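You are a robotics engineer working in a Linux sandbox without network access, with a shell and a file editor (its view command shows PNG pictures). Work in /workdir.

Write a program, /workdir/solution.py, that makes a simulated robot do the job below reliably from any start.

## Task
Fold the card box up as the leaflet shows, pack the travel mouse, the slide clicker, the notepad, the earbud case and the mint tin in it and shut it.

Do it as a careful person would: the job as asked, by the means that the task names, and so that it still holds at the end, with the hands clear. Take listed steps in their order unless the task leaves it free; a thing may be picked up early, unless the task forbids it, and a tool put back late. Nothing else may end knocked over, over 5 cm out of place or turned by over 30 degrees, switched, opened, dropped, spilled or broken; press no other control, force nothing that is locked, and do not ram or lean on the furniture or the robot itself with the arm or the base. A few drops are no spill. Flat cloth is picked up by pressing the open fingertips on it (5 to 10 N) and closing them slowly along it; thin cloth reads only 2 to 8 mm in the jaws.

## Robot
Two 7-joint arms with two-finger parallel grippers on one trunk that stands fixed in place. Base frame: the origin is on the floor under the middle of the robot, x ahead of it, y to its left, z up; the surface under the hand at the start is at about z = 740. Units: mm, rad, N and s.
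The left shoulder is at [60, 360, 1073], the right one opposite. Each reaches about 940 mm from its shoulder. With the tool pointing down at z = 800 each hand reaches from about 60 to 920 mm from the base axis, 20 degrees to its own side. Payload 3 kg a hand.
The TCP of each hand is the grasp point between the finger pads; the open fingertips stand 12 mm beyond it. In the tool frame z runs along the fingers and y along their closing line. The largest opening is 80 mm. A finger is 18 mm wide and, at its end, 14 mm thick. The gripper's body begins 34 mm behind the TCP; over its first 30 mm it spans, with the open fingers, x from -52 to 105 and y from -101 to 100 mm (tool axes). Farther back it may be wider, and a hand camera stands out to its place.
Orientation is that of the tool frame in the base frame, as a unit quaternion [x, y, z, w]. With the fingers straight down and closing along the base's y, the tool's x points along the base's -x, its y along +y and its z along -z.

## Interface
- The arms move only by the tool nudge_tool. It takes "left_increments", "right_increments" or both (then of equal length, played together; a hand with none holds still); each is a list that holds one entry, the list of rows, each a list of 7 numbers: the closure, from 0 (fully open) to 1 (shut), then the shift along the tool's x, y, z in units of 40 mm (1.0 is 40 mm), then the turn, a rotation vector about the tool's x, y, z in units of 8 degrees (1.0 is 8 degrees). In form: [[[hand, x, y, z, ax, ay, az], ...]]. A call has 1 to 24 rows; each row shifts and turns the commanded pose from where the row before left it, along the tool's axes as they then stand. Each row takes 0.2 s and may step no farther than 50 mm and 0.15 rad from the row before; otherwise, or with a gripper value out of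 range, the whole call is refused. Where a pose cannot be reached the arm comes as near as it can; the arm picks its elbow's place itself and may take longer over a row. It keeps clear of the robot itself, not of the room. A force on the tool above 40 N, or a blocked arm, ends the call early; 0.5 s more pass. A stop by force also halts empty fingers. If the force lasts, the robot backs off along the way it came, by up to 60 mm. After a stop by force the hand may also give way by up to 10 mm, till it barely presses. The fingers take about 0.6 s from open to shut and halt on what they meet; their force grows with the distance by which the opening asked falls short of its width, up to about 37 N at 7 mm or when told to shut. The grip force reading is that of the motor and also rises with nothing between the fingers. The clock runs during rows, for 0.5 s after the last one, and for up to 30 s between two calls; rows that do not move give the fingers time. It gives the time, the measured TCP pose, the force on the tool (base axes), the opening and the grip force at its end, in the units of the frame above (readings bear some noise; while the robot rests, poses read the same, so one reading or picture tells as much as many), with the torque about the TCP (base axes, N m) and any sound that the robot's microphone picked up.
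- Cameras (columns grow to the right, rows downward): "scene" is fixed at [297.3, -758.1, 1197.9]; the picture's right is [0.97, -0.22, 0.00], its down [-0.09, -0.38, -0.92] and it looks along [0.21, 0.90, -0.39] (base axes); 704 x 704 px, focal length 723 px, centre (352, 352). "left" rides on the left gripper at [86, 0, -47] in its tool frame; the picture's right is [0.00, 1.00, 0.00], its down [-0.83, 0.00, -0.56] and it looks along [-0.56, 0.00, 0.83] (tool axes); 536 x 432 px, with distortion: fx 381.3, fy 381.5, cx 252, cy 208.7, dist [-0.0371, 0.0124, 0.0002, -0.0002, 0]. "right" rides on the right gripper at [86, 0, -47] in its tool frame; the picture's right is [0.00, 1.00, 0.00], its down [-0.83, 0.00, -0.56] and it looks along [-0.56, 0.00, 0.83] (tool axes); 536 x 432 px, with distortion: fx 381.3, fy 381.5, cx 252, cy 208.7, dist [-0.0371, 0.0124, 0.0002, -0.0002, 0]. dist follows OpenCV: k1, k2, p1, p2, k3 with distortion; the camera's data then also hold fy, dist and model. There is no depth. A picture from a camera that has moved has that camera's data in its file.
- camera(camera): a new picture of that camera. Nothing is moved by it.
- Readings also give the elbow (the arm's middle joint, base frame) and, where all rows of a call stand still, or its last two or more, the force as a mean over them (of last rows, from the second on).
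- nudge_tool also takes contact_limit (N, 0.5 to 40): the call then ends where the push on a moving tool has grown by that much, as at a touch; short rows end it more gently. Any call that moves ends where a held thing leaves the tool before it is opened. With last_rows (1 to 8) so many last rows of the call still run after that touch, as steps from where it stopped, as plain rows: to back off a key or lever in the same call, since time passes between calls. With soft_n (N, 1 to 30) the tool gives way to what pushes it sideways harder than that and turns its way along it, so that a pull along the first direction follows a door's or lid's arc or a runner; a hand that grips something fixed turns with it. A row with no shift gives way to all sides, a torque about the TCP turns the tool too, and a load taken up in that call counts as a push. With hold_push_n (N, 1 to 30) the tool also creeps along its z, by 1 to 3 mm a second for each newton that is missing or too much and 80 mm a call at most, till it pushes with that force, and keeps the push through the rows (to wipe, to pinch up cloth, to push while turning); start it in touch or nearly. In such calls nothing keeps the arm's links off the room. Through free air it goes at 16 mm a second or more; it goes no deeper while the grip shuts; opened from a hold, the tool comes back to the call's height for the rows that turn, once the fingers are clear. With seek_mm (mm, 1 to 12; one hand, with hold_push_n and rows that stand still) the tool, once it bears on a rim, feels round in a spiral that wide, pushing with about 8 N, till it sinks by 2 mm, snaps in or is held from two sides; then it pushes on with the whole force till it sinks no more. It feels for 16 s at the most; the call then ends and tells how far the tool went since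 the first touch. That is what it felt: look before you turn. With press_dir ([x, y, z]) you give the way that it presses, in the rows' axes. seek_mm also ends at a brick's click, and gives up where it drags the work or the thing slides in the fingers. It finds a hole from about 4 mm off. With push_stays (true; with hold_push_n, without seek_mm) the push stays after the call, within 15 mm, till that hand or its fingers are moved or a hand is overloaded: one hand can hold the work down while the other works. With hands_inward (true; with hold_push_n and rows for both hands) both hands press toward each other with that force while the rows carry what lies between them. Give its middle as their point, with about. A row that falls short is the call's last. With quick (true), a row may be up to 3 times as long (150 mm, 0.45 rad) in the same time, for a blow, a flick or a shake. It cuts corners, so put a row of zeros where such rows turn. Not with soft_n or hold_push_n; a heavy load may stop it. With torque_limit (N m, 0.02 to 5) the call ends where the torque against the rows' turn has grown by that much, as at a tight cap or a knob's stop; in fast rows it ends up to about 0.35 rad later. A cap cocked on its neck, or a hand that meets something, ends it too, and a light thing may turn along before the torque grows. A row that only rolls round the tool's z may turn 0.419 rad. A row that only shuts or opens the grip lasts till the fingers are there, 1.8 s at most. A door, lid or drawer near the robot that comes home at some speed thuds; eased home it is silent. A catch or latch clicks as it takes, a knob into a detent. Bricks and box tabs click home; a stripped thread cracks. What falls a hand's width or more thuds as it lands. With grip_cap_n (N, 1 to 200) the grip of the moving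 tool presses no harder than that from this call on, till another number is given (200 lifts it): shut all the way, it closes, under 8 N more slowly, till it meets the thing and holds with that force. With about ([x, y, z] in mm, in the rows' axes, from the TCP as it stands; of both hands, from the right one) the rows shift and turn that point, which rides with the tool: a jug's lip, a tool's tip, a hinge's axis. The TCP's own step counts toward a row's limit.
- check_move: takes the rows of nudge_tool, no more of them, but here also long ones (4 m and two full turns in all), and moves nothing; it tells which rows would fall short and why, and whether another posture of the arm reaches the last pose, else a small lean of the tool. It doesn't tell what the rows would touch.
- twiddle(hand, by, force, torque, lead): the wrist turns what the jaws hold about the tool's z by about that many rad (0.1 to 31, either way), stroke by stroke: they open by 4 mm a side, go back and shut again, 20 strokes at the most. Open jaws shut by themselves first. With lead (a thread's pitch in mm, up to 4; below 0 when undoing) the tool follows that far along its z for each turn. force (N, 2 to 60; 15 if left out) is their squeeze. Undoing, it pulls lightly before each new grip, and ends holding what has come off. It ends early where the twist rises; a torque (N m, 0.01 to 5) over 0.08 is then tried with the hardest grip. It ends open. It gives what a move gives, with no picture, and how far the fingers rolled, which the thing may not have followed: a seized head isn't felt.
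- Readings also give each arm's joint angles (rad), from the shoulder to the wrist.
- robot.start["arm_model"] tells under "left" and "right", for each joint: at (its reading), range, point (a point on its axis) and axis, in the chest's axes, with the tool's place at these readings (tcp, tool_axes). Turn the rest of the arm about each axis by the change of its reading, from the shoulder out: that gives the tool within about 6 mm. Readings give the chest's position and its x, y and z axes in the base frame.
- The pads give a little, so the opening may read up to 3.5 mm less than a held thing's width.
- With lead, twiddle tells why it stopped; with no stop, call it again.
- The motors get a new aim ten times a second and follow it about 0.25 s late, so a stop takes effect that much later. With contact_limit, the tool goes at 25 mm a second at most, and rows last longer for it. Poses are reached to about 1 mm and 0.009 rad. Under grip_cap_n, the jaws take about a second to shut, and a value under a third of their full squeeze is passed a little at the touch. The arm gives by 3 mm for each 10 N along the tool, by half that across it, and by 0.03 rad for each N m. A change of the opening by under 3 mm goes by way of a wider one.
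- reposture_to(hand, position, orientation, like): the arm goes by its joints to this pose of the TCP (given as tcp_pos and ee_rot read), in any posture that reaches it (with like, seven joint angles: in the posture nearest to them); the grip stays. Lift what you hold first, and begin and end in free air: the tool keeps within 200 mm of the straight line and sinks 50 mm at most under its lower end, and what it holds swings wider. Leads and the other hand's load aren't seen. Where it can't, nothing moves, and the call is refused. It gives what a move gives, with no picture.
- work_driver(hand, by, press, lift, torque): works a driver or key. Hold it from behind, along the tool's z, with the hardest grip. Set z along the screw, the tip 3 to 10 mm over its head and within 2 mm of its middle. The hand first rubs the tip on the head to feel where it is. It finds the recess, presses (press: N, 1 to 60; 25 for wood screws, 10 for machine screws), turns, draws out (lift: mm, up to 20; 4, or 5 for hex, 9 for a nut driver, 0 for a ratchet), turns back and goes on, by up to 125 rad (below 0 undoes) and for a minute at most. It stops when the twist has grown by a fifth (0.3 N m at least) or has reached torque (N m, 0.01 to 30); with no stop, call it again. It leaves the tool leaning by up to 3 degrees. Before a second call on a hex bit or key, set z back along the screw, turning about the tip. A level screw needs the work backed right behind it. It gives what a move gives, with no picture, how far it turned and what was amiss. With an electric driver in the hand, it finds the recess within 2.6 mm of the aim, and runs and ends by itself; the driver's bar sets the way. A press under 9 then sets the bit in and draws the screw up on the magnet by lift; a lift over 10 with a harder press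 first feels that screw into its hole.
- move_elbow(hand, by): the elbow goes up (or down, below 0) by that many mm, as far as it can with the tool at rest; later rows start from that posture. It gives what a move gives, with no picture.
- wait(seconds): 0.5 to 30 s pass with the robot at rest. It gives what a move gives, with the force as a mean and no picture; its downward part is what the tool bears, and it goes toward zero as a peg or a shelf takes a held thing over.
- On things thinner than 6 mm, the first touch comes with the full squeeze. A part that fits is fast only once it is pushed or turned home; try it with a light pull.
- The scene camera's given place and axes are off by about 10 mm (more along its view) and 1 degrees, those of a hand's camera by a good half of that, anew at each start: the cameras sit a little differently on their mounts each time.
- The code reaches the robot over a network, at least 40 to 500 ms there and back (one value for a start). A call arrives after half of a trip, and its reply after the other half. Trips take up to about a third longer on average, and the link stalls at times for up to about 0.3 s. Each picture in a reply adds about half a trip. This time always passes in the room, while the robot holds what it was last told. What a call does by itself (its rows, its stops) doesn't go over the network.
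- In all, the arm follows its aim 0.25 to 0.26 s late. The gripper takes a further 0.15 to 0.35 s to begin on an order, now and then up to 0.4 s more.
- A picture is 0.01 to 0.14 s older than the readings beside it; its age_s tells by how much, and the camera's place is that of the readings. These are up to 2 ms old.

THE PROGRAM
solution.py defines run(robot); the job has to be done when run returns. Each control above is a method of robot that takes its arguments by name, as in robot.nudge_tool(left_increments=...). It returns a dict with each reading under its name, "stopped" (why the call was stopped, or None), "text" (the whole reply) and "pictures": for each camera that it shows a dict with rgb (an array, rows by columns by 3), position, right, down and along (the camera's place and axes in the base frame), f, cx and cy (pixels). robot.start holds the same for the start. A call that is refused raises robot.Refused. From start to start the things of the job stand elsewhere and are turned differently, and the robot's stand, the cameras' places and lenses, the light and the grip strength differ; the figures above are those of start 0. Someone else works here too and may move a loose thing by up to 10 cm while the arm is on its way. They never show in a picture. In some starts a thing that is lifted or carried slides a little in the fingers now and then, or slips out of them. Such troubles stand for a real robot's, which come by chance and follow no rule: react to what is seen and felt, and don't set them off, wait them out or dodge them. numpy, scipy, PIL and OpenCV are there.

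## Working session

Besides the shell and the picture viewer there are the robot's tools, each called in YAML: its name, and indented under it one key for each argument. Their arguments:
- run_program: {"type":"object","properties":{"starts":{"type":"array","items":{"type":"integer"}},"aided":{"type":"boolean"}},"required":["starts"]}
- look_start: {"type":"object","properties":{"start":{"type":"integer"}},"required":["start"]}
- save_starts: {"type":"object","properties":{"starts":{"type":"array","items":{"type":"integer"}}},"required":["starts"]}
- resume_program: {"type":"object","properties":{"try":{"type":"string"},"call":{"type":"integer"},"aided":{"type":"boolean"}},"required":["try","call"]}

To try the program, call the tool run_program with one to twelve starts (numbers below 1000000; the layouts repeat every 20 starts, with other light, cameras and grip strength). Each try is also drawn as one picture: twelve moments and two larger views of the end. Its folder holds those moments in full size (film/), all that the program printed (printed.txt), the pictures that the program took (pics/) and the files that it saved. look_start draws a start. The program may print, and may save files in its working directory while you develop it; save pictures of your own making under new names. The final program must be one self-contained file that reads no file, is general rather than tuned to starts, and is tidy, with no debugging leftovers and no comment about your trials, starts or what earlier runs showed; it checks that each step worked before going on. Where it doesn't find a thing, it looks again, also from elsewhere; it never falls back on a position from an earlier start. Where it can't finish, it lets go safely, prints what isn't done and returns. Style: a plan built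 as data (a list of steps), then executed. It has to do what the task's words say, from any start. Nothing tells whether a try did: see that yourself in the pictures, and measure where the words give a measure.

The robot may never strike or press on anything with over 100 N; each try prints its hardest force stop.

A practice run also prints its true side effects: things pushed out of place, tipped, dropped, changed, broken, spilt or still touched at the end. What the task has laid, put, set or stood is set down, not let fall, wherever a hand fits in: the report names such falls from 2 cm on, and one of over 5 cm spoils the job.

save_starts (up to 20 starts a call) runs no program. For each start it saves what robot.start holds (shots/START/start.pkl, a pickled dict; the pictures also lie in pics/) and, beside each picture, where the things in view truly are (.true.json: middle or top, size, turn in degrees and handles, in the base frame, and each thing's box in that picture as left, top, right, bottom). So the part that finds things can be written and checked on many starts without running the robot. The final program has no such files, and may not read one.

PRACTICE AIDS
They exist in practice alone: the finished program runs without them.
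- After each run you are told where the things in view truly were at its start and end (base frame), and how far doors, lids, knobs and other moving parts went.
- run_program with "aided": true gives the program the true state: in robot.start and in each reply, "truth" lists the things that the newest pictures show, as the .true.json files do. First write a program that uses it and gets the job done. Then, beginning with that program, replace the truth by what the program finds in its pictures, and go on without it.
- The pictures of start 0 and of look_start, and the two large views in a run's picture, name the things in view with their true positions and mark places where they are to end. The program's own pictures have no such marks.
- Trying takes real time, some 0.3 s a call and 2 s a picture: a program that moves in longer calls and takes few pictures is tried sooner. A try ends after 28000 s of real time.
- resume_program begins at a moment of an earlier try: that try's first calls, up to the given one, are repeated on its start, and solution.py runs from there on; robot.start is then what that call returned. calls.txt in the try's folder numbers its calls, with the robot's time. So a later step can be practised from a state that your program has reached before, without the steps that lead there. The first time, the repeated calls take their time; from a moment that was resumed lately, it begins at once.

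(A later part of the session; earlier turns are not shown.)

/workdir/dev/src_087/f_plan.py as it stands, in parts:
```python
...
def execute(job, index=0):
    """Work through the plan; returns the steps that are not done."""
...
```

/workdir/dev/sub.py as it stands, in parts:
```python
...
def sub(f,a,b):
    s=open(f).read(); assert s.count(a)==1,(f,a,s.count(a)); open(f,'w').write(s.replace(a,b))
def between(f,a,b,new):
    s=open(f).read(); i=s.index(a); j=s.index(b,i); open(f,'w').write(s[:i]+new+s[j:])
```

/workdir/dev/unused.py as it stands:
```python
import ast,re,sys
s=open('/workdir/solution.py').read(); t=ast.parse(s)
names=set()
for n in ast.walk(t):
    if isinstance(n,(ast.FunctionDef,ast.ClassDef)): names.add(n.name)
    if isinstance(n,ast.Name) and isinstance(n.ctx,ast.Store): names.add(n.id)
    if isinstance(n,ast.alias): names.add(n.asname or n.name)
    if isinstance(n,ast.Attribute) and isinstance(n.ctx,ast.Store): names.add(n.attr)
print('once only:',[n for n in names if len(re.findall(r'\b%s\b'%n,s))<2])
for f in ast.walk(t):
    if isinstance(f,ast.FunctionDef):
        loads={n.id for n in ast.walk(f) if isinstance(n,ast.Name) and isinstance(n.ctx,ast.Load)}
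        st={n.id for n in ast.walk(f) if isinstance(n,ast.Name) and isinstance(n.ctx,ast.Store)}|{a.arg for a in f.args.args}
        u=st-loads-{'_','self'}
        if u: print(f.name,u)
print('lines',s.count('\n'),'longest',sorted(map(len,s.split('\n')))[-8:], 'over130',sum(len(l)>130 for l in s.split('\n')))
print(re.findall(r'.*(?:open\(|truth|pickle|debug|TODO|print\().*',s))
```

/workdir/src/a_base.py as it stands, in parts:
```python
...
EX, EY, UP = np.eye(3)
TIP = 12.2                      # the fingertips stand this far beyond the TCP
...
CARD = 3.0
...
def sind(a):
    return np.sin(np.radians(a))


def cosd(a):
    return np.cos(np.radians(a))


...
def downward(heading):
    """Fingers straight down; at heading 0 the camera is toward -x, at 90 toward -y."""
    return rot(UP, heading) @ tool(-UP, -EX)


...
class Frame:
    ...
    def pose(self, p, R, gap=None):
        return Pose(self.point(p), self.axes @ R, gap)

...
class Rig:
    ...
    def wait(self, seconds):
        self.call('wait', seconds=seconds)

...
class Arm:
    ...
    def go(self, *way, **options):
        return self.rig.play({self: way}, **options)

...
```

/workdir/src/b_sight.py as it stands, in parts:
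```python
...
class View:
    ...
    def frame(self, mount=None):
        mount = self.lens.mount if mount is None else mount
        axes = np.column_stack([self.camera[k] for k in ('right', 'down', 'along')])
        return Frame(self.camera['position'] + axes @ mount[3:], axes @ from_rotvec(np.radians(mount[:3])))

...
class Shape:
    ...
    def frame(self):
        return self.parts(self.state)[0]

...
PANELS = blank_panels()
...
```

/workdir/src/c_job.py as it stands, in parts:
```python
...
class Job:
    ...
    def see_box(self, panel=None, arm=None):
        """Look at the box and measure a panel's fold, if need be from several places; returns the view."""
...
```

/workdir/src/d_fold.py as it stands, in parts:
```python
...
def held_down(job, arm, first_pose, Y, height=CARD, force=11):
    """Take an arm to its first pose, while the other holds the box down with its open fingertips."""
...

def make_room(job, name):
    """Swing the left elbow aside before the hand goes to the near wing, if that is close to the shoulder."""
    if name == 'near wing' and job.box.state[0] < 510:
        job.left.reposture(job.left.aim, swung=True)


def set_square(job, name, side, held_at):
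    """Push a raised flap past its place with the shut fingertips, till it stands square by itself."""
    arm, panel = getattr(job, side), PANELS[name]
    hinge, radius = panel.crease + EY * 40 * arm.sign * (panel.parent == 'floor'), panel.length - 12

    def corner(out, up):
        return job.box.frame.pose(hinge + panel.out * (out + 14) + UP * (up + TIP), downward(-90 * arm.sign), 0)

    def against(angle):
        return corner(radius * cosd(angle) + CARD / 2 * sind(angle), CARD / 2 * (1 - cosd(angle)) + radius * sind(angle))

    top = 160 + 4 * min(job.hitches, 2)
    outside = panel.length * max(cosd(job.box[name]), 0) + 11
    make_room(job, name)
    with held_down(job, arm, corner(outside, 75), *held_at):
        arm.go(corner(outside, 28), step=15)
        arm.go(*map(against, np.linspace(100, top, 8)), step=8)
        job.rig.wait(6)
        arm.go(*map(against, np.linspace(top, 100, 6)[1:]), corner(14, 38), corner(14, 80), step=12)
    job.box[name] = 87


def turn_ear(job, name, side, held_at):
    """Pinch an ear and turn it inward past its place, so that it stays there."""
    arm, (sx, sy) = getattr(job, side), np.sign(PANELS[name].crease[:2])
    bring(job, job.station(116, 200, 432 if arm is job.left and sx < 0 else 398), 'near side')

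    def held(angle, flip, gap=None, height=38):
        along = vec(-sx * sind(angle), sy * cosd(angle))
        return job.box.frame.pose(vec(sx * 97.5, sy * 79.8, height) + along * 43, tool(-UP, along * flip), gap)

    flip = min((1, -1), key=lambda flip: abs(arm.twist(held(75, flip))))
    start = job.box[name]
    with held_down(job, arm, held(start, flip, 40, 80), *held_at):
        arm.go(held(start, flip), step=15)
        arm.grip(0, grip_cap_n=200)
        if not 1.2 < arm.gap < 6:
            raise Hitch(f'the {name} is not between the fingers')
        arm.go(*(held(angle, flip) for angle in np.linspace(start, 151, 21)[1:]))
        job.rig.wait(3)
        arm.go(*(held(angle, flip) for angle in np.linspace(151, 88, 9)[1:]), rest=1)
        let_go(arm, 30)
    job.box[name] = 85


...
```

```bash
cd /workdir && python3 - <<'EOF'
exec(open('/workdir/dev/sub.py').read())
between(Dd,'def set_square(job, name, side, held_at):','def turn_ear(', '''def set_square(job, name, side, held_at):
    """Push a raised flap past its place with the shut fingertips, till it stands square by itself."""
    arm, panel = getattr(job, side), PANELS[name]
    hinge = panel.crease + EY * 40 * arm.sign * (panel.parent == 'floor')

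    def corner(out, up):
        return job.box.frame.pose(hinge + panel.out * (out + 14) + UP * (up + TIP), downward(-90 * arm.sign), 0)

    def against(angle, off=0):
        """The fingers' side at the flap's edge or, once that is upright, their corner on its back."""
        radius, under = (panel.length, 12) if angle < 90 else (panel.length - 12, 0)
        return corner(radius * cosd(angle) + CARD / 2 * sind(angle) + off,
                      CARD / 2 * (1 - cosd(angle)) + radius * sind(angle) - under)

    start, top = np.clip(job.box[name], 30, 89), 160 + 4 * min(job.hitches, 2)
    beside = against(start, 10)
    make_room(job, name)
    with held_down(job, arm, corner(panel.length * cosd(start) + 11, 75), *held_at):
        arm.go(beside, step=15)
        arm.go(*map(against, np.linspace(start, top, 12)), step=8)
        job.rig.wait(6)
        arm.go(*map(against, np.linspace(top, 100, 6)[1:]), corner(14, 38), corner(14, 80), step=12)
    job.box[name] = 87


''')
sub(Dd,"""    beside = against(start, 10)
    make_room""","""    make_room""")
sub(Dd,"arm.go(beside, step=15)\n        arm.go(*map(against, np.linspace(start, top, 12))","arm.go(against(start, 10), step=15)\n        arm.go(*map(against, np.linspace(start, top, 12))")
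EOF
sed -n '/^def set_square/,/^def turn_ear/p' src/d_fold.py; cat dev/sub.py; sed -n 1,200p dev/tail.py
```

```text
def set_square(job, name, side, held_at):
    """Push a raised flap past its place with the shut fingertips, till it stands square by itself."""
    arm, panel = getattr(job, side), PANELS[name]
    hinge = panel.crease + EY * 40 * arm.sign * (panel.parent == 'floor')

    def corner(out, up):
        return job.box.frame.pose(hinge + panel.out * (out + 14) + UP * (up + TIP), downward(-90 * arm.sign), 0)

    def against(angle, off=0):
        """The fingers' side at the flap's edge or, once that is upright, their corner on its back."""
        radius, under = (panel.length, 12) if angle < 90 else (panel.length - 12, 0)
        return corner(radius * cosd(angle) + CARD / 2 * sind(angle) + off,
                      CARD / 2 * (1 - cosd(angle)) + radius * sind(angle) - under)

    start, top = np.clip(job.box[name], 30, 89), 160 + 4 * min(job.hitches, 2)
    make_room(job, name)
    with held_down(job, arm, corner(panel.length * cosd(start) + 11, 75), *held_at):
        arm.go(against(start, 10), step=15)
        arm.go(*map(against, np.linspace(start, top, 12)), step=8)
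        job.rig.wait(6)
        arm.go(*map(against, np.linspace(top, 100, 6)[1:]), corner(14, 38), corner(14, 80), step=12)
    job.box[name] = 87


def turn_ear(job, name, side, held_at):
A,B,C,Dd,E,F=['/workdir/src/'+n for n in ('a_base.py','b_sight.py','c_job.py','d_fold.py','e_pack.py','f_plan.py')]
def sub(f,a,b):
    s=open(f).read(); assert s.count(a)==1,(f,a,s.count(a)); open(f,'w').write(s.replace(a,b))
def between(f,a,b,new):
    s=open(f).read(); i=s.index(a); j=s.index(b,i); open(f,'w').write(s[:i]+new+s[j:])


# ======== DEV
import pickle, base64, time, traceback
np.set_printoptions(precision=1, suppress=True, linewidth=220)
_print=print
def print(*a,**k):
    with open('dev.txt','a') as f: _print(*a,file=f,**k)
TN={n:'card box '+n.replace('near','left').replace('far','right').replace('wing','lid wing') for n in FOLD}
AB={n:''.join(w[0] for w in n.split()).replace('fw','FW' if n=='front wall' else 'fw') for n in FOLD}
def _dump(o):
    if isinstance(o,(Lens,Frame,Shape)): return ('@',type(o).__name__,_dump(o.__dict__))
    if isinstance(o,dict): return {k:_dump(v) for k,v in o.items()}
    if type(o) is list: return [_dump(v) for v in o]
    return o
def _load(o):
    if type(o) is tuple and len(o)==3 and isinstance(o[0],str) and o[0]=='@':
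        x=object.__new__(globals()[o[1]]); x.__dict__.update(_load(o[2]))
        if isinstance(x,Solid) and len(x.state)==4: x.state=np.r_[x.state,0,0]
        return x
    if isinstance(o,dict): return {k:_load(v) for k,v in o.items()}
    if type(o) is list: return [_load(v) for v in o]
    return o
class D: A={}; T={}; n=CFG.get('call',0); shots=[]; states={}; step=-1; job=None; line=''; k=0; fits=[]; hit=[]
def _note(r):
    for t in r.get('truth') or []: D.T[t['name']]=t
def _state(job): return pickle.loads(pickle.dumps(dict(job=_dump({k:v for k,v in job.__dict__.items() if k not in ('rig','left','right','blank_views')}),aims=[tuple(a.aim) for a in (job.left,job.right)],call=D.n,T=dict(D.T))))
def angles(changed=False):
    A={n:D.T[t]['now'] for n,t in TN.items() if t in D.T}; old=D.A; D.A={n:a if abs(a-old.get(n,0))>1.5 else old.get(n,0) for n,a in A.items()}
    return ' '.join('%s%.0f'%(AB[n],a) for n,a in A.items() if abs(a-old.get(n,0)*changed)>1.5)
def where(): 
    f=[x for x in traceback.extract_stack() if x.name not in ('_call','call','play','go','shift','grip','where','travel','press','_fit','fit_box')]
    return '%s:%d'%(f[-1].name,f[-1].lineno)
def tr(tag=''):
    job=D.job; b=D.T.get('card box'); F=job.box.frame; f=lambda v:','.join('%.0f'%x for x in v)
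    if D.step>=22 and b:
        w,l,lf=(D.T[TN[n]]['now'] for n in ('back wall','lid','lid flap')); u=lambda a:np.array([cosd(a),sind(a)])
        c=np.array([81.3,1.5])+49.2*u(w)+152.5*u(w+l); tag+=' s%.0f crease(%s) tip(%s)'%(180-w-l,f(c),f(c+41*u(w+l+lf)))
    print('    .',D.n,tag,*(['box',f([*F.local(np.array(b['centre'])),b['yaw']-job.box.state[2],b['tilt']])] if b else []),angles(True),*['%s(%s F%s g%.0f)'%(a.side[0].upper(),f(F.local(a.pos)),f(F.axes.T@a.force),a.gap) for a in (job.left,job.right) if a.pos[2]<job.table+200])
_call0=Rig.call
def _call(s,control,**k):
    D.n+=1
    try: r=_call0(s,control,**k)
    except Hitch as e: print('   !',D.n,where(),str(e)[:150]); raise
    _note(r); t=r['text']
    if control!='camera': open('log.txt','a').write('%d %d %.0f %s %s | %s | %s\n'%(D.step,D.n,s.last['t'],control[:6],where(),*(' '.join([str(a.pos.round().tolist()),str(a.reading('joint angles').round(1).tolist()),'F'+str(a.force.round().tolist()),'g%.1f'%a.gap]).replace('.0,',',').replace('.0]',']').replace(', ',',') for a in (s.left,s.right))))
    x=re.findall(r'out of reach.*?(\(row.*)',t)+re.findall('heard: .*',t)
    if (r['stopped'] and not ('contact_limit' in k and 'changed by' in r['stopped'])) or x: print('   !',D.n,where(),(r['stopped'] or '')[11:75],*[y[:90] for y in x])
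    if D.step in CFG.get('trace',()) and control=='nudge_tool' and min(a.pos[2] for a in (s.left,s.right) if a.side+'_increments' in k)<D.job.table+CFG.get('below',110): tr(where())
    if D.n==CFG.get('fault'): raise Hitch('injected')
    return r
Rig.call=_call
_view0=Job.view
def _view(s,arm):
    v=_view0(s,arm); pic=dict(v.camera); pic['png']=cv2.imencode('.png',pic.pop('rgb'))[1]
    D.shots.append(dict(tag='%d/%d %s'%(D.step,D.n,arm.side[0]),side=arm.side,pic=pic,hands=[(a.pos,a.ori,a.gap) for a in (arm,s.other(arm))],truth=dict(D.T),state=_state(s)['job'])); return v
Job.view=_view
_sfit0=Shape.fit
def _sfit(s,*a,**k):
    f=_sfit0(s,*a,**k)
    if isinstance(s,Box): D.fit=f; D.fits.append(f.share)
    return f
Shape.fit=_sfit
_fit0=Job.fit_box
def _fit(s,view,panel=None):
    before=s.box.state.copy(); D.fits=[]; ok=_fit0(s,view,panel); b=D.T.get('card box'); st=s.box.state; sh=[f for f in D.fits]
    err=st[:3]-[*b['centre'][:2],b['yaw']] if b else np.zeros(3); n=panel
    print('  see#%d'%(len(D.shots)-1),'' if ok else 'FAILED',*['%.2f'%x for x in sh],'moved',(st[:3]-before[:3]).round().astype(int),*(['ERR',err] if np.abs(err).max()>2 else []),*(['%s=%.0f'%(AB[n],s.box[n]),'(%.0f)'%D.T[TN[n]]['now'] if TN[n] in D.T else ''] if n else []),'|',angles(True)); return ok
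Job.fit_box=_fit
_st0=see_thing
def see_thing(job,name,view):
    s=job.things[name]; b=s.state.copy(); ok=_st0(job,name,view); t=D.T.get(name); inb=job.is_in_box(s.frame.origin)
    if not ok or name not in job.packed or t and np.abs(s.state[:2]-t['centre'][:2]).max()>3:
        print('  thing#%d'%(len(D.shots)-1),name,'' if ok else 'FAILED','%.2f'%D.share,'moved',(s.state-b)[:3],*(['err',s.state[:2]-t['centre'][:2],'tilt',t['tilt'],'z',t['centre'][2]] if t else []),*(['in box',job.box.frame.local(s.frame.origin)[:2]] if inb else []))
    return ok
_se0=Solid.settle
def _se(s,*a,**k): D.share=_se0(s,*a,**k); return D.share
Solid.settle=_se
_dc0=draw_clear
def draw_clear(job,name):
    b=job.things[name].state.copy(); _dc0(job,name); print('  drawn clear',name,(job.things[name].state-b)[:2])
_at0=attempt
class Done(BaseException): pass
def attempt(job,step):
    k=PLAN.index(step); D.step=k
    if not job.hitches: D.states[k]=_state(job)
    if k>CFG.get('last',99): raise Done
    print(k,step.title,'call',D.n,'t=%.0f'%job.rig.last['t'],*(['box',job.box.state[:3].round().astype(int)] if job.box else []))
    try: _at0(job,step)
    except Hitch as e:
        D.hit.append(k); print('HITCH',D.n,[(f.name,f.lineno) for f in traceback.extract_tb(e.__traceback__)][2:5]); job.box and tr()
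        if not CFG.get('retry',1): print(e); raise Done
        raise
    except Exception: _print('BUG',traceback.format_exc()[-700:]); raise Done
    if k==0: print('  table %.1f edge %.1f'%(job.table,job.edge.origin[0]),job.edge.axes[1,0].round(3),'leaf',job.leaflet.origin[:2],'rolls',len(job.rolls),'fit %.2f'%D.fit.share,'things err',max([np.abs(s.state[:2]-D.T[n]['centre'][:2]).max().round(1) for n,s in job.things.items() if n in D.T]+[0]))
def run(robot):
    job=D.job=Job(robot); _note(robot.start); t0=time.time()
    if CFG.get('moments'):
        m=min(CFG['moments'],key=lambda m:abs(m['t']-robot.start['t'])); CFG.update({**m,'first':CFG.get('first',m['first'])}); D.n=m['call']
        if 'more' in CFG: CFG['last']=CFG['first']+CFG['more']
        st=pickle.loads(base64.b64decode(CFG['state'])); job.__dict__.update(_load(st['job'])); D.T={**st['T'],**D.T}
        job.left.aim,job.right.aim=(Pose(*a) for a in st['aims'])
    try:
        if 'extra' in globals(): extra(job)
        else:
            undone=execute(job,CFG.get('first',0)); clear_hands(job); print('UNDONE',[s.title for s in undone[:1]]); D.line='UNDONE %s'%[s.title for s in undone[:1]]
    except Done: pass
    except Exception: _print(traceback.format_exc()[-700:])
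    print('end t=%.0f real %.0f table %.1f'%(job.rig.last['t'],time.time()-t0,job.table),angles())
    _print(D.line,'step',D.step,'hitches',D.hit)
    pickle.dump(D.shots,open('shots.pkl','wb')); pickle.dump(D.states,open('states.pkl','wb'))
```

```bash
cd /workdir && cat > dev/x.py <<'EOF'

def extra(job):
    job.see_box('near wing'); execute(job,14)
EOF
python3 dev/build.py from=089_start50:14 last=14 trace=14 extra=dev/x.py
```

```text
resume 089_start50 call 326 t 749.0
```

resume_program:
  try: "089_start50"
  call: 356
  aided: true

```text
start 50: the program ran to its end; ended at 861 s after 19 calls; force stops 2, the hardest at 40 N; side effects: none; picture: runs/090_start50/film.png
truly, at the start (base frame, mm): card box middle [549.0, 168.0, 741.0], turned 8.0 degrees; travel mouse middle [509.0, -123.0, 754.0], turned 71.0 degrees; card box inside top [548.0, 170.0, 743.0], turned 8.0 degrees; slide clicker middle [582.0, -250.0, 749.0], turned 136.0 degrees; notepad middle [680.0, -200.0, 750.0], turned -14.0 degrees; earbud case middle [647.0, -71.0, 751.0], turned 41.0 degrees; mint tin middle [770.0, -204.0, 749.0], turned 34.0 degrees; blue bag roll middle [505.0, -375.0, 822.0], turned -90.0 degrees; black bag roll middle [600.0, -375.0, 822.0], turned -90.0 degrees; green bag roll middle [695.0, -375.0, 822.0], turned -90.0 degrees; card box right side middle [668.0, 185.0, 741.0], turned to 0.0 degrees (shut 90.0, open 0.0); card box right front ear middle [684.0, 79.0, 741.0], turned to -0.0 degrees (shut 90.0, open 0.0); rod middle [600.0, -463.0, 760.0], turned -90.0 degrees; card box front wall middle [564.0, 63.0, 741.0], turned to -0.0 degrees (shut 90.0, open 0.0); card box right back ear middle [653.0, 290.0, 741.0],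 turned to 0.0 degrees (shut 90.0, open 0.0); box leaflet middle [876.0, 134.0, 873.0], turned -86.0 degrees
truly, at the end (base frame, mm): card box middle [563.0, 91.0, 742.0], turned -12.0 degrees; travel mouse middle [509.0, -123.0, 754.0], turned 71.0 degrees; card box inside top [564.0, 93.0, 743.0], turned -12.0 degrees; slide clicker middle [582.0, -250.0, 749.0], turned 136.0 degrees; notepad middle [680.0, -200.0, 750.0], turned -14.0 degrees; earbud case middle [647.0, -71.0, 751.0], turned 41.0 degrees; mint tin middle [770.0, -204.0, 749.0], turned 34.0 degrees; blue bag roll middle [505.0, -375.0, 822.0], turned -90.0 degrees; card box right back ear middle [648.0, 156.0, 766.0], turned to 84.5 degrees (shut 90.0, open 0.0); card box left back ear middle [512.0, 185.0, 766.0], turned to 83.9 degrees (shut 90.0, open 0.0); card box wall top middle [546.0, 14.0, 791.0], turned to 87.6 degrees (shut 90.0, open 0.0); card box right side middle [658.0, 71.0, 766.0], turned to 89.2 degrees (shut 90.0, open 0.0); card box back wall middle [586.0, 195.0, 742.0], turned to -0.1 degrees (shut 90.0, open 0.0); card box left side middle [468.0, 112.0, 766.0], turned to 89.2 degrees (shut 90.0, open 0.0); card box inner wall middle [547.0, 18.0, 767.0], turned to 91.5 degrees (shut 90.0, open 0.0); card box front wall middle [546.0, 11.0, 766.0], turned to 89.4 degrees (shut 90.0, open 0.0)
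truly, parts that move: card box right side turns from 90 (shut) to 0 (open) degrees: 0 at the start, 0 to 143.4 on the way, 89.2 at the end; card box right front ear turns from 90 (shut) to 0 (open) degrees: -0 at the start, -15.9 to 149.3 on the way, 89.6 at the end; card box front wall turns from 90 (shut) to 0 (open) degrees: -0 at the start, -1.1 to 90.7 on the way, 89.4 at the end; card box right back ear turns from 90 (shut) to 0 (open) degrees: 0 at the start, -16.2 to 148.9 on the way, 84.5 at the end; card box wall top turns from 90 (shut) to 0 (open) degrees: -0 at the start, -0.1 to 88.1 on the way, 87.6 at the end; card box back wall turns from 90 (shut) to 0 (open) degrees: -0 at the start, -1.1 to 3.6 on the way, -0.1 at the end; card box inner wall turns from 90 (shut) to 0 (open) degrees: 0 at the start, 0 to 122.7 on the way, 91.5 at the end; card box left side turns from 90 (shut) to 0 (open) degrees: 0 at the start, 0 to 145.9 on the way, 89.2 at the end
 step 15 hitches []
```

```bash
cd /workdir && cat runs/090_start50/dev.txt | cut -c1-220; ls runs | tail -5
```

```text
  see#0  0.99 0.92 0.99 0.99 moved [ 19 -12 -11] nw=36 (49) | FW90 wt87 iw92 ns89 nfe90 nbe84 nw49 fs89 ffe90 fbe84 fw88
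14 set the near wing square call 329 t=818 box [561  92 -11]
    . 330 held_down:971 box 0,0,2,0,0 nw38 L(-151,216,89 F-0,-1,-0 g0)
    . 331 held_down:971 box 0,0,2,0,0  L(-151,215,89 F-0,1,-0 g0) R(-0,-81,89 F0,-0,-1 g80)
    . 332 pin:979 box 0,0,2,0,0  L(-151,215,89 F-0,0,0 g0) R(0,-78,69 F0,0,0 g80)
    . 333 pin:980 box 0,0,2,0,0  L(-151,216,89 F-0,0,-0 g0) R(1,-75,64 F-2,-0,9 g80)
    . 334 pin:981 box 0,0,1,0,0  L(-151,216,89 F0,1,0 g0) R(1,-75,64 F-4,-3,16 g80)
    . 335 pin:981 box 0,0,1,0,0  L(-151,216,89 F-0,1,-0 g0) R(1,-75,64 F-5,-4,17 g80)
    . 336 pin:981 box 0,0,1,0,0  L(-151,216,89 F0,0,-0 g0) R(1,-75,64 F-6,-5,22 g80)
    . 337 set_square:1186 box 0,0,1,0,0  L(-150,213,24 F0,-1,1 g0) R(1,-75,64 F-5,-3,20 g80)
    . 338 set_square:1187 box 3,1,1,-1,0 nw149 L(-77,214,27 F1,1,7 g0) R(2,-74,64 F-1,-1,20 g80)
    . 340 set_square:1189 box 3,1,1,-1,0 nw88 L(-120,214,90 F-0,-0,-1 g0) R(2,-74,64 F-1,-1,20 g80)
    . 341 held_down:974 box 2,-0,2,-1,0  L(-120,214,89 F0,-0,-0 g0) R(1,-77,99 F-1,-0,-0 g80)
  see#1  0.98 0.85 0.85 0.98 moved [ 2 -1 -1] nw=90 (88) | 
end t=860 real 33 table 740.2 FW89 wt88 iw92 ns89 nfe90 nbe84 nw88 fs89 ffe90 fbe84 fw88
089_start60
089_start65
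089_start67
089_start69
090_start50
```

```bash
cd /workdir && python3 dev/build.py final && python3 dev/unused.py; cp solution.py dev/final_091.py; rm -rf dev/src_091; cp -r src dev/src_091; wc -l solution.py; grep -n "DEV\|truth\|open(" solution.py | head
```

```text
once only: ['__setitem__', '__getitem__']
faces {'eye'}
lines 1918 longest [125, 126, 126, 126, 126, 127, 128, 128] over130 0
['def footprint(solid, scale=1.0):', '    points = [footprint(solid, scale) for other, solid in job.things.items() if other != name for scale in (1, 0.6, 0.2)]', '    points += [footprint(roll) - UP * depth for roll in job.rolls for depth in range(0, 151, 25)]', '    behind = start + way * (np.min((frame.local(footprint(solid)) - start) @ way) - FINGER) + UP * GRIP_HEIGHT', '    X, Y, _ = job.box.frame.local(footprint(solid)).T', "            print(f'{PLAN[index].title}: {hitch}')", "    print('Not done: ' + '; '.join(step.title for step in undone) if undone else 'The box is packed and shut.')"]
1918 solution.py
```

run_program:
  starts: [120,121,122,123,124,125,126,127,128,129,130,131]
  aided: false

```text
start 120: the program ran to its end; ended at 1467 s after 642 calls; force stops 1, the hardest at 40 N; side effects: none; picture: runs/091_start120/film.png
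truly, at the start (base frame, mm): card box middle [408.0, 200.0, 741.0], turned 5.0 degrees; travel mouse middle [330.0, -77.0, 754.0], turned -62.0 degrees; card box inside top [407.0, 201.0, 743.0], turned 5.0 degrees; slide clicker middle [443.0, -216.0, 749.0], turned 157.0 degrees; notepad middle [320.0, -202.0, 750.0], turned -15.0 degrees; earbud case middle [676.0, -76.0, 751.0], turned 56.0 degrees; mint tin middle [521.0, -29.0, 749.0], turned 162.0 degrees; green bag roll middle [545.0, -325.0, 822.0], turned -90.0 degrees; black bag roll middle [450.0, -325.0, 822.0], turned -90.0 degrees; box leaflet middle [702.0, 209.0, 873.0], turned -81.0 degrees; blue bag roll middle [355.0, -325.0, 822.0], turned -90.0 degrees; card box right back ear middle [520.0, 315.0, 741.0], turned to 0.0 degrees (shut 90.0, open 0.0); card box right side middle [528.0, 209.0, 741.0], turned to 0.0 degrees (shut 90.0, open 0.0); card box back wall middle [399.0, 306.0, 741.0], turned to -0.0 degrees (shut 90.0, open 0.0); card box right lid wing middle [501.0, 418.0, 741.0], turned to 0.0 degrees (shut 90.0, open 0.0); card box right front ear middle [537.0, 102.0, 741.0], turned to -0.0 degrees (shut 90.0, open 0.0)
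truly, at the end (base frame, mm): card box middle [400.0, 129.0, 741.0], turned -2.0 degrees; blue bag roll middle [355.0, -325.0, 822.0], turned -90.0 degrees; black bag roll middle [450.0, -325.0, 822.0], turned -90.0 degrees; green bag roll middle [545.0, -325.0, 822.0], turned -90.0 degrees; rod middle [450.0, -414.0, 760.0], turned -90.0 degrees; rod middle [450.0, -454.0, 760.0], turned -90.0 degrees; rod rest middle [450.0, -455.0, 751.0], turned 0.0 degrees; rod middle [450.0, -494.0, 760.0], turned -90.0 degrees; card box wall top middle [397.0, 50.0, 791.0], turned to 88.4 degrees (shut 90.0, open 0.0); card box back wall middle [403.0, 211.0, 766.0], turned to 87.4 degrees (shut 90.0, open 0.0); card box left back ear middle [333.0, 209.0, 766.0], turned to 89.4 degrees (shut 90.0, open 0.0); card box front wall middle [397.0, 47.0, 766.0], turned to 89.5 degrees (shut 90.0, open 0.0); card box inner wall middle [398.0, 53.0, 767.0], turned to 92.1 degrees (shut 90.0, open 0.0); card box lid middle [400.0, 136.0, 791.0], turned to 92.3 degrees (shut 90.0, open 0.0)
truly, parts that move: card box right back ear turns from 90 (shut) to 0 (open) degrees: 0 at the start, -26.7 to 147.9 on the way, 89.4 at the end; card box right side turns from 90 (shut) to 0 (open) degrees: 0 at the start, 0 to 147.5 on the way, 89.2 at the end; card box back wall turns from 90 (shut) to 0 (open) degrees: -0 at the start, -7.5 to 90.5 on the way, 87.4 at the end; card box right lid wing turns from 90 (shut) to 0 (open) degrees: 0 at the start, 0 to 154.8 on the way, 91 at the end; card box right front ear turns from 90 (shut) to 0 (open) degrees: -0 at the start, -26.3 to 150.5 on the way, 89.6 at the end; card box left side turns from 90 (shut) to 0 (open) degrees: 0 at the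 start, 0 to 147.1 on the way, 89.2 at the end; card box front wall turns from 90 (shut) to 0 (open) degrees: -0 at the start, -0.1 to 90.7 on the way, 89.5 at the end; card box left back ear turns from 90 (shut) to 0 (open) degrees: 0 at the start, -9.8 to 147.4 on the way, 89.4 at the end
raise the near side: the near side is not between the fingers
The box is packed and shut.

start 121: the program ran to its end; ended at 1316 s after 668 calls; force stops 0; side effects: none; picture: runs/091_start121/film.png
truly, at the start (base frame, mm): card box middle [503.0, 71.0, 741.0], turned -2.0 degrees; travel mouse middle [437.0, -222.0, 754.0], turned 96.0 degrees; card box inside top [503.0, 72.0, 743.0], turned -2.0 degrees; slide clicker middle [481.0, -319.0, 749.0], turned -73.0 degrees; notepad middle [589.0, -280.0, 750.0], turned -7.0 degrees; earbud case middle [548.0, -168.0, 751.0], turned 71.0 degrees; mint tin middle [671.0, -349.0, 749.0], turned -72.0 degrees; blue bag roll middle [405.0, -475.0, 822.0], turned -90.0 degrees; black bag roll middle [500.0, -475.0, 822.0], turned -90.0 degrees; green bag roll middle [595.0, -475.0, 822.0], turned -90.0 degrees; card box left side middle [382.0, 75.0, 741.0], turned to 0.0 degrees (shut 90.0, open 0.0); card box left front ear middle [378.0, -32.0, 741.0], turned to -0.0 degrees (shut 90.0, open 0.0); card box front wall middle [499.0, -36.0, 741.0], turned to -0.0 degrees (shut 90.0, open 0.0); card box wall top middle [498.0, -63.0, 741.0], turned to -0.0 degrees (shut 90.0, open 0.0); rod middle [500.0, -564.0, 760.0], turned -90.0 degrees; card box left back ear middle [386.0, 181.0, 741.0], turned to 0.0 degrees (shut 90.0, open 0.0)
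truly, at the end (base frame, mm): card box middle [412.0, 0.0, 741.0], turned 0.0 degrees; blue bag roll middle [405.0, -475.0, 822.0], turned -90.0 degrees; card box wall top middle [412.0, -79.0, 791.0], turned to 88.6 degrees (shut 90.0, open 0.0); black bag roll middle [500.0, -475.0, 822.0], turned -90.0 degrees; card box front wall middle [411.0, -82.0, 766.0], turned to 89.5 degrees (shut 90.0, open 0.0); card box lid flap middle [412.0, -71.0, 770.0], turned to 85.9 degrees (shut 90.0, open 0.0); card box inner wall middle [412.0, -76.0, 767.0], turned to 91.8 degrees (shut 90.0, open 0.0); green bag roll middle [595.0, -475.0, 822.0], turned -90.0 degrees; card box lid middle [412.0, 7.0, 790.0], turned to 92.5 degrees (shut 90.0, open 0.0); card box left lid wing middle [322.0, 4.0, 772.0], turned to 95.8 degrees (shut 90.0, open 0.0); card box left side middle [315.0, 0.0, 766.0], turned to 89.2 degrees (shut 90.0, open 0.0); card box right side middle [509.0, -1.0, 766.0], turned to 89.2 degrees (shut 90.0, open 0.0); rod middle [500.0, -564.0, 760.0], turned -90.0 degrees; card box back wall middle [412.0, 82.0, 766.0], turned to 87.5 degrees (shut 90.0, open 0.0); card box left back ear middle [343.0, 78.0, 766.0], turned to 89.4 degrees (shut 90.0, open 0.0); rod middle [500.0, -604.0, 760.0], turned -90.0 degrees
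truly, parts that move: card box left side turns from 90 (shut) to 0 (open) degrees: 0 at the start, 0 to 149 on the way, 89.2 at the end; card box left front ear turns from 90 (shut) to 0 (open) degrees: -0 at the start, -30.1 to 148.6 on the way, 89.6 at the end; card box front wall turns from 90 (shut) to 0 (open) degrees: -0 at the start, -2 to 91.5 on the way, 89.5 at the end; card box wall top turns from 90 (shut) to 0 (open) degrees: -0 at the start, -0.2 to 88.7 on the way, 88.6 at the end; card box left back ear turns from 90 (shut) to 0 (open) degrees: 0 at the start, -12.4 to 149.2 on the way, 89.4 at the end; card box inner wall turns from 90 (shut) to 0 (open) degrees: -0 at the start, -0 to 122.6 on the way, 91.8 at the end; card box back wall turns from 90 (shut) to 0 (open) degrees: -0 at the start, -1.2 to 90.5 on the way, 87.5 at the end; card box right side turns from 90 (shut) to 0 (open) degrees: 0 at the start, 0 to 147 on the way, 89.2 at the end
set the near wing square: the near wing stands at only 85 degrees
pack the travel mouse: the travel mouse has slipped from the jaws
pack the slide clicker: the slide clicker is not in the jaws
pack the mint tin: the mint tin has slipped from the jaws
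The box is packed and shut.

start 122: the program ran to its end; ended at 1210 s after 611 calls; force stops 0; side effects: none; picture: runs/091_start122/film.png
truly, at the start (base frame, mm): card box middle [589.0, 266.0, 741.0], turned -25.0 degrees; travel mouse middle [456.0, -19.0, 754.0], turned 1.0 degrees; card box inside top [590.0, 268.0, 743.0], turned -25.0 degrees; slide clicker middle [491.0, -183.0, 749.0], turned 109.0 degrees; notepad middle [629.0, -151.0, 750.0], turned -101.0 degrees; earbud case middle [726.0, -125.0, 751.0], turned -173.0 degrees; mint tin middle [665.0, -5.0, 749.0], turned 152.0 degrees; black bag roll middle [600.0, -275.0, 822.0], turned -90.0 degrees; blue bag roll middle [505.0, -275.0, 822.0], turned -90.0 degrees; green bag roll middle [695.0, -275.0, 822.0], turned -90.0 degrees; rod middle [600.0, -363.0, 760.0], turned -90.0 degrees; rod middle [600.0, -403.0, 760.0], turned -90.0 degrees; rod rest middle [600.0, -405.0, 751.0], turned 0.0 degrees; rod middle [600.0, -443.0, 760.0], turned -90.0 degrees; card box left side middle [479.0, 317.0, 741.0], turned to 0.0 degrees (shut 90.0, open 0.0); card box left front ear middle [434.0, 220.0, 741.0], turned to -0.0 degrees (shut 90.0, open 0.0)
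truly, at the end (base frame, mm): card box middle [507.0, 162.0, 741.0], turned 0.0 degrees; blue bag roll middle [505.0, -275.0, 822.0], turned -90.0 degrees; black bag roll middle [600.0, -275.0, 822.0], turned -90.0 degrees; rod middle [600.0, -363.0, 760.0], turned -90.0 degrees; rod middle [600.0, -403.0, 760.0], turned -90.0 degrees; green bag roll middle [695.0, -275.0, 822.0], turned -90.0 degrees; rod rest middle [600.0, -405.0, 751.0], turned 0.0 degrees; rod middle [600.0, -443.0, 760.0], turned -90.0 degrees; card box back wall middle [507.0, 245.0, 766.0], turned to 87.4 degrees (shut 90.0, open 0.0); card box lid middle [507.0, 169.0, 790.0], turned to 92.8 degrees (shut 90.0, open 0.0); card box left lid wing middle [416.0, 167.0, 771.0], turned to 94.4 degrees (shut 90.0, open 0.0); card box left side middle [410.0, 163.0, 766.0], turned to 89.3 degrees (shut 90.0, open 0.0); card box wall top middle [506.0, 84.0, 791.0], turned to 88.7 degrees (shut 90.0, open 0.0); card box front wall middle [506.0, 81.0, 766.0], turned to 89.5 degrees (shut 90.0, open 0.0)
truly, parts that move: card box left side turns from 90 (shut) to 0 (open) degrees: 0 at the start, 0 to 135.1 on the way, 89.3 at the end; card box left front ear turns from 90 (shut) to 0 (open) degrees: -0 at the start, -1 to 148.5 on the way, 89.6 at the end; card box front wall turns from 90 (shut) to 0 (open) degrees: -0 at the start, -0.3 to 91.3 on the way, 89.5 at the end; card box wall top turns from 90 (shut) to 0 (open) degrees: -0 at the start, -0.2 to 88.7 on the way, 88.7 at the end; card box inner wall turns from 90 (shut) to 0 (open) degrees: -0 at the start, -0 to 123.9 on the way, 91.8 at the end; card box left back ear turns from 90 (shut) to 0 (open) degrees: 0 at the start, -1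 to 147.6 on the way, 89.4 at the end; card box back wall turns from 90 (shut) to 0 (open) degrees: -0 at the start, -1 to 90.5 on the way, 87.4 at the end; card box right side turns from 90 (shut) to 0 (open) degrees: 0 at the start, 0 to 144.4 on the way, 89.3 at the end
set the near wing square: the near wing stands at only 87 degrees
pack the earbud case: the earbud case is not in the jaws
The box is packed and shut.

start 123: the program ran to its end; ended at 1265 s after 612 calls; force stops 2, the hardest at 40 N; side effects: none; picture: runs/091_start123/film.png
truly, at the start (base frame, mm): card box middle [519.0, 117.0, 741.0], turned 23.0 degrees; travel mouse middle [457.0, -170.0, 754.0], turned -70.0 degrees; card box inside top [519.0, 119.0, 743.0], turned 23.0 degrees; slide clicker middle [628.0, -242.0, 749.0], turned 111.0 degrees; notepad middle [514.0, -264.0, 750.0], turned 79.0 degrees; earbud case middle [683.0, -330.0, 751.0], turned -70.0 degrees; mint tin middle [629.0, -139.0, 749.0], turned 54.0 degrees; black bag roll middle [550.0, -425.0, 822.0], turned -90.0 degrees; green bag roll middle [645.0, -425.0, 822.0], turned -90.0 degrees; blue bag roll middle [455.0, -425.0, 822.0], turned -90.0 degrees; rod middle [550.0, -513.0, 760.0], turned -90.0 degrees; rod middle [550.0, -553.0, 760.0], turned -90.0 degrees; rod rest middle [550.0, -555.0, 751.0], turned 0.0 degrees; box leaflet middle [832.0, 128.0, 873.0], turned -90.0 degrees; rod middle [550.0, -593.0, 760.0], turned -90.0 degrees; card box right side middle [631.0, 165.0, 741.0], turned to 0.0 degrees (shut 90.0, open 0.0)
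truly, at the end (base frame, mm): card box middle [457.0, 35.0, 741.0], turned -1.0 degrees; blue bag roll middle [455.0, -425.0, 822.0], turned -90.0 degrees; black bag roll middle [550.0, -425.0, 822.0], turned -90.0 degrees; card box wall top middle [457.0, -43.0, 791.0], turned to 87.7 degrees (shut 90.0, open 0.0); card box front wall middle [457.0, -47.0, 766.0], turned to 89.5 degrees (shut 90.0, open 0.0); card box lid flap middle [457.0, -35.0, 772.0], turned to 86.2 degrees (shut 90.0, open 0.0); card box inner wall middle [457.0, -40.0, 767.0], turned to 92.8 degrees (shut 90.0, open 0.0); green bag roll middle [645.0, -425.0, 822.0], turned -90.0 degrees; rod middle [550.0, -513.0, 760.0], turned -90.0 degrees; card box lid middle [458.0, 42.0, 791.0], turned to 92.1 degrees (shut 90.0, open 0.0); card box left lid wing middle [367.0, 40.0, 772.0], turned to 93.2 degrees (shut 90.0, open 0.0); card box left side middle [361.0, 36.0, 766.0], turned to 89.2 degrees (shut 90.0, open 0.0); rod middle [550.0, -553.0, 760.0], turned -90.0 degrees; rod rest middle [550.0, -555.0, 751.0], turned 0.0 degrees; card box right side middle [554.0, 34.0, 766.0], turned to 89.2 degrees (shut 90.0, open 0.0); rod middle [550.0, -593.0, 760.0], turned -90.0 degrees
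truly, parts that move: card box right side turns from 90 (shut) to 0 (open) degrees: 0 at the start, 0 to 147.3 on the way, 89.2 at the end; card box right front ear turns from 90 (shut) to 0 (open) degrees: -0 at the start, -25.6 to 149.8 on the way, 89.6 at the end; card box front wall turns from 90 (shut) to 0 (open) degrees: -0 at the start, -1.3 to 91 on the way, 89.5 at the end; card box right back ear turns from 90 (shut) to 0 (open) degrees: 0 at the start, -26 to 147.9 on the way, 89.4 at the end; card box wall top turns from 90 (shut) to 0 (open) degrees: 0 at the start, -0.2 to 87.7 on the way, 87.7 at the end; card box inner wall turns from 90 (shut) to 0 (open) degrees: 0 at the start, 0 to 124 on the way, 92.8 at the end; card box back wall turns from 90 (shut) to 0 (open) degrees: -0 at the start, -1.9 to 90.5 on the way, 87.4 at the end; card box lid turns from 90 (shut) to 0 (open) degrees: 0 at the start, -3.6 to 92.1 on the way, 92.1 at the end
turn the far back ear in: stopped in row 3 (right hand): the force on the tool passed its limit at 40 N (the readings are from after the stop); the commanded pose is now the measured one
set the near wing square: the near wing stands at only 86 degrees
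The box is packed and shut.

start 124: the program ran to its end; ended at 926 s after 397 calls; force stops 0; side effects: none; picture: runs/091_start124/film.png
truly, at the start (base frame, mm): card box middle [561.0, 140.0, 741.0], turned 10.0 degrees; travel mouse middle [594.0, -280.0, 754.0], turned -89.0 degrees; card box inside top [560.0, 141.0, 743.0], turned 10.0 degrees; slide clicker middle [479.0, -246.0, 749.0], turned -133.0 degrees; notepad middle [767.0, -244.0, 750.0], turned -78.0 degrees; earbud case middle [742.0, -151.0, 751.0], turned 31.0 degrees; mint tin middle [600.0, -126.0, 749.0], turned 99.0 degrees; blue bag roll middle [505.0, -425.0, 822.0], turned -90.0 degrees; black bag roll middle [600.0, -425.0, 822.0], turned -90.0 degrees; card box front wall middle [580.0, 35.0, 741.0], turned to -0.0 degrees (shut 90.0, open 0.0); card box left front ear middle [461.0, 12.0, 741.0], turned to -0.0 degrees (shut 90.0, open 0.0); card box left side middle [441.0, 118.0, 741.0], turned to 0.0 degrees (shut 90.0, open 0.0); green bag roll middle [695.0, -425.0, 822.0], turned -90.0 degrees; card box wall top middle [585.0, 8.0, 741.0], turned to -0.0 degrees (shut 90.0, open 0.0); card box inner wall middle [590.0, -19.0, 741.0], turned to 0.0 degrees (shut 90.0, open 0.0); rod middle [600.0, -513.0, 760.0], turned -90.0 degrees
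truly, at the end (base frame, mm): card box middle [496.0, 44.0, 741.0], turned 1.0 degrees; travel mouse middle [594.0, -280.0, 754.0], turned -89.0 degrees; card box inside top [496.0, 45.0, 743.0], turned 1.0 degrees; slide clicker middle [479.0, -246.0, 749.0], turned -133.0 degrees; notepad middle [767.0, -244.0, 750.0], turned -78.0 degrees; earbud case middle [742.0, -151.0, 751.0], turned 31.0 degrees; mint tin middle [600.0, -126.0, 749.0], turned 99.0 degrees; blue bag roll middle [505.0, -425.0, 822.0], turned -90.0 degrees; black bag roll middle [600.0, -425.0, 822.0], turned -90.0 degrees; card box wall top middle [498.0, -68.0, 783.0], turned to 42.9 degrees (shut 90.0, open 0.0); card box lid flap middle [491.0, 347.0, 742.0], turned to 0.9 degrees (shut 90.0, open 0.0); card box inner wall middle [498.0, -45.0, 793.0], turned to 69.9 degrees (shut 90.0, open 0.0); card box left front ear middle [428.0, -38.0, 769.0], turned to 85.5 degrees (shut 90.0, open 0.0); card box front wall middle [498.0, -53.0, 761.0], turned to 51.3 degrees (shut 90.0, open 0.0); card box right front ear middle [567.0, -36.0, 768.0], turned to 84.7 degrees (shut 90.0, open 0.0); card box left lid wing middle [382.0, 252.0, 742.0], turned to 0.5 degrees (shut 90.0, open 0.0)
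truly, parts that move: card box front wall turns from 90 (shut) to 0 (open) degrees: -0 at the start, -1.1 to 91.9 on the way, 51.3 at the end; card box left front ear turns from 90 (shut) to 0 (open) degrees: -0 at the start, -16.1 to 149.5 on the way, 85.5 at the end; card box left side turns from 90 (shut) to 0 (open) degrees: 0 at the start, 0 to 143.5 on the way, 84.2 at the end; card box wall top turns from 90 (shut) to 0 (open) degrees: -0 at the start, -0.1 to 74.7 on the way, 42.9 at the end; card box inner wall turns from 90 (shut) to 0 (open) degrees: 0 at the start, -0.1 to 124.1 on the way, 69.9 at the end; card box left back ear turns from 90 (shut) to 0 (open) degrees: 0 at the start, -3.4 to 148.2 on the way, 84.1 at the end; card box back wall turns from 90 (shut) to 0 (open) degrees: -0 at the start, -1.4 to 4.4 on the way, 0 at the end; card box right front ear turns from 90 (shut) to 0 (open) degrees: -0 at the start, -22 to 149.4 on the way, 84.7 at the end
raise the front wall: the inner wall is not between the fingers
raise the far wing: the box is not where or as it should be
raise the far wing: the box is not where or as it should be
raise the far wing: the box is not where or as it should be
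raise the far wing: the box is not where or as it should be
raise the far wing: the box is not where or as it should be
raise the far wing: the box is not where or as it should be
raise the far wing: the box is not where or as it should be
Not done: raise the far wing; set the far wing square; raise the near wing; set the near wing square; raise the flap of the lid; raise the back wall; pack the travel mouse; pack the slide clicker; pack the notepad; pack the earbud case; pack the mint tin; shut the lid; press the lid and the front home

start 125: the program ran to its end; ended at 1250 s after 594 calls; force stops 1, the hardest at 40 N; side effects: none; picture: runs/091_start125/film.png
truly, at the start (base frame, mm): card box middle [403.0, 244.0, 741.0], turned 1.0 degrees; travel mouse middle [349.0, -58.0, 754.0], turned -131.0 degrees; card box inside top [403.0, 246.0, 743.0], turned 1.0 degrees; slide clicker middle [423.0, -198.0, 749.0], turned -30.0 degrees; notepad middle [573.0, -110.0, 750.0], turned 119.0 degrees; earbud case middle [481.0, -22.0, 751.0], turned -95.0 degrees; mint tin middle [587.0, -233.0, 749.0], turned -98.0 degrees; green bag roll middle [545.0, -325.0, 822.0], turned -90.0 degrees; black bag roll middle [450.0, -325.0, 822.0], turned -90.0 degrees; blue bag roll middle [355.0, -325.0, 822.0], turned -90.0 degrees; card box right front ear middle [526.0, 139.0, 741.0], turned to -0.0 degrees (shut 90.0, open 0.0); card box right side middle [524.0, 246.0, 741.0], turned to 0.0 degrees (shut 90.0, open 0.0); box leaflet middle [723.0, 274.0, 873.0], turned -94.0 degrees; card box front wall middle [405.0, 138.0, 741.0], turned to -0.0 degrees (shut 90.0, open 0.0); card box wall top middle [405.0, 110.0, 741.0], turned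 to -0.0 degrees (shut 90.0, open 0.0); card box inner wall middle [406.0, 83.0, 741.0], turned to -0.0 degrees (shut 90.0, open 0.0)
truly, at the end (base frame, mm): card box middle [402.0, 150.0, 741.0], turned -1.0 degrees; blue bag roll middle [355.0, -325.0, 822.0], turned -90.0 degrees; black bag roll middle [450.0, -325.0, 822.0], turned -90.0 degrees; green bag roll middle [545.0, -325.0, 822.0], turned -90.0 degrees; rod middle [450.0, -414.0, 760.0], turned -90.0 degrees; rod middle [450.0, -454.0, 760.0], turned -90.0 degrees; rod rest middle [450.0, -455.0, 751.0], turned 0.0 degrees; rod middle [450.0, -494.0, 760.0], turned -90.0 degrees; card box back wall middle [404.0, 232.0, 766.0], turned to 87.4 degrees (shut 90.0, open 0.0); card box wall top middle [401.0, 71.0, 791.0], turned to 88.6 degrees (shut 90.0, open 0.0); card box front wall middle [401.0, 68.0, 766.0], turned to 89.5 degrees (shut 90.0, open 0.0); card box lid middle [402.0, 157.0, 790.0], turned to 92.6 degrees (shut 90.0, open 0.0); card box inner wall middle [401.0, 75.0, 767.0], turned to 92.0 degrees (shut 90.0, open 0.0); box leaflet middle [725.0, 274.0, 873.0], turned -93.0 degrees; card box left lid wing middle [310.0, 155.0, 772.0], turned to 88.4 degrees (shut 90.0, open 0.0)
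truly, parts that move: card box right front ear turns from 90 (shut) to 0 (open) degrees: -0 at the start, -27.5 to 149.5 on the way, 89.6 at the end; card box right side turns from 90 (shut) to 0 (open) degrees: 0 at the start, 0 to 147.9 on the way, 89.1 at the end; card box front wall turns from 90 (shut) to 0 (open) degrees: -0 at the start, -1.7 to 90.7 on the way, 89.5 at the end; card box wall top turns from 90 (shut) to 0 (open) degrees: -0 at the start, -0.2 to 88.6 on the way, 88.6 at the end; card box inner wall turns from 90 (shut) to 0 (open) degrees: -0 at the start, -0 to 122.3 on the way, 92 at the end; card box right back ear turns from 90 (shut) to 0 (open) degrees: 0 at the start, -27.8 to 147.1 on the way, 89.4 at the end; card box back wall turns from 90 (shut) to 0 (open) degrees: -0 at the start, -0.7 to 90.5 on the way, 87.4 at the end; card box left side turns from 90 (shut) to 0 (open) degrees: 0 at the start, 0 to 145.9 on the way, 89.2 at the end
raise the near side: stopped in row 5 (right hand): the force on the tool passed its limit at 40 N (the readings are from after the stop); the commanded pose is now the measured one
The box is packed and shut.

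start 126: the program ran to its end; ended at 1391 s after 726 calls; force stops 0; side effects: none; picture: runs/091_start126/film.png
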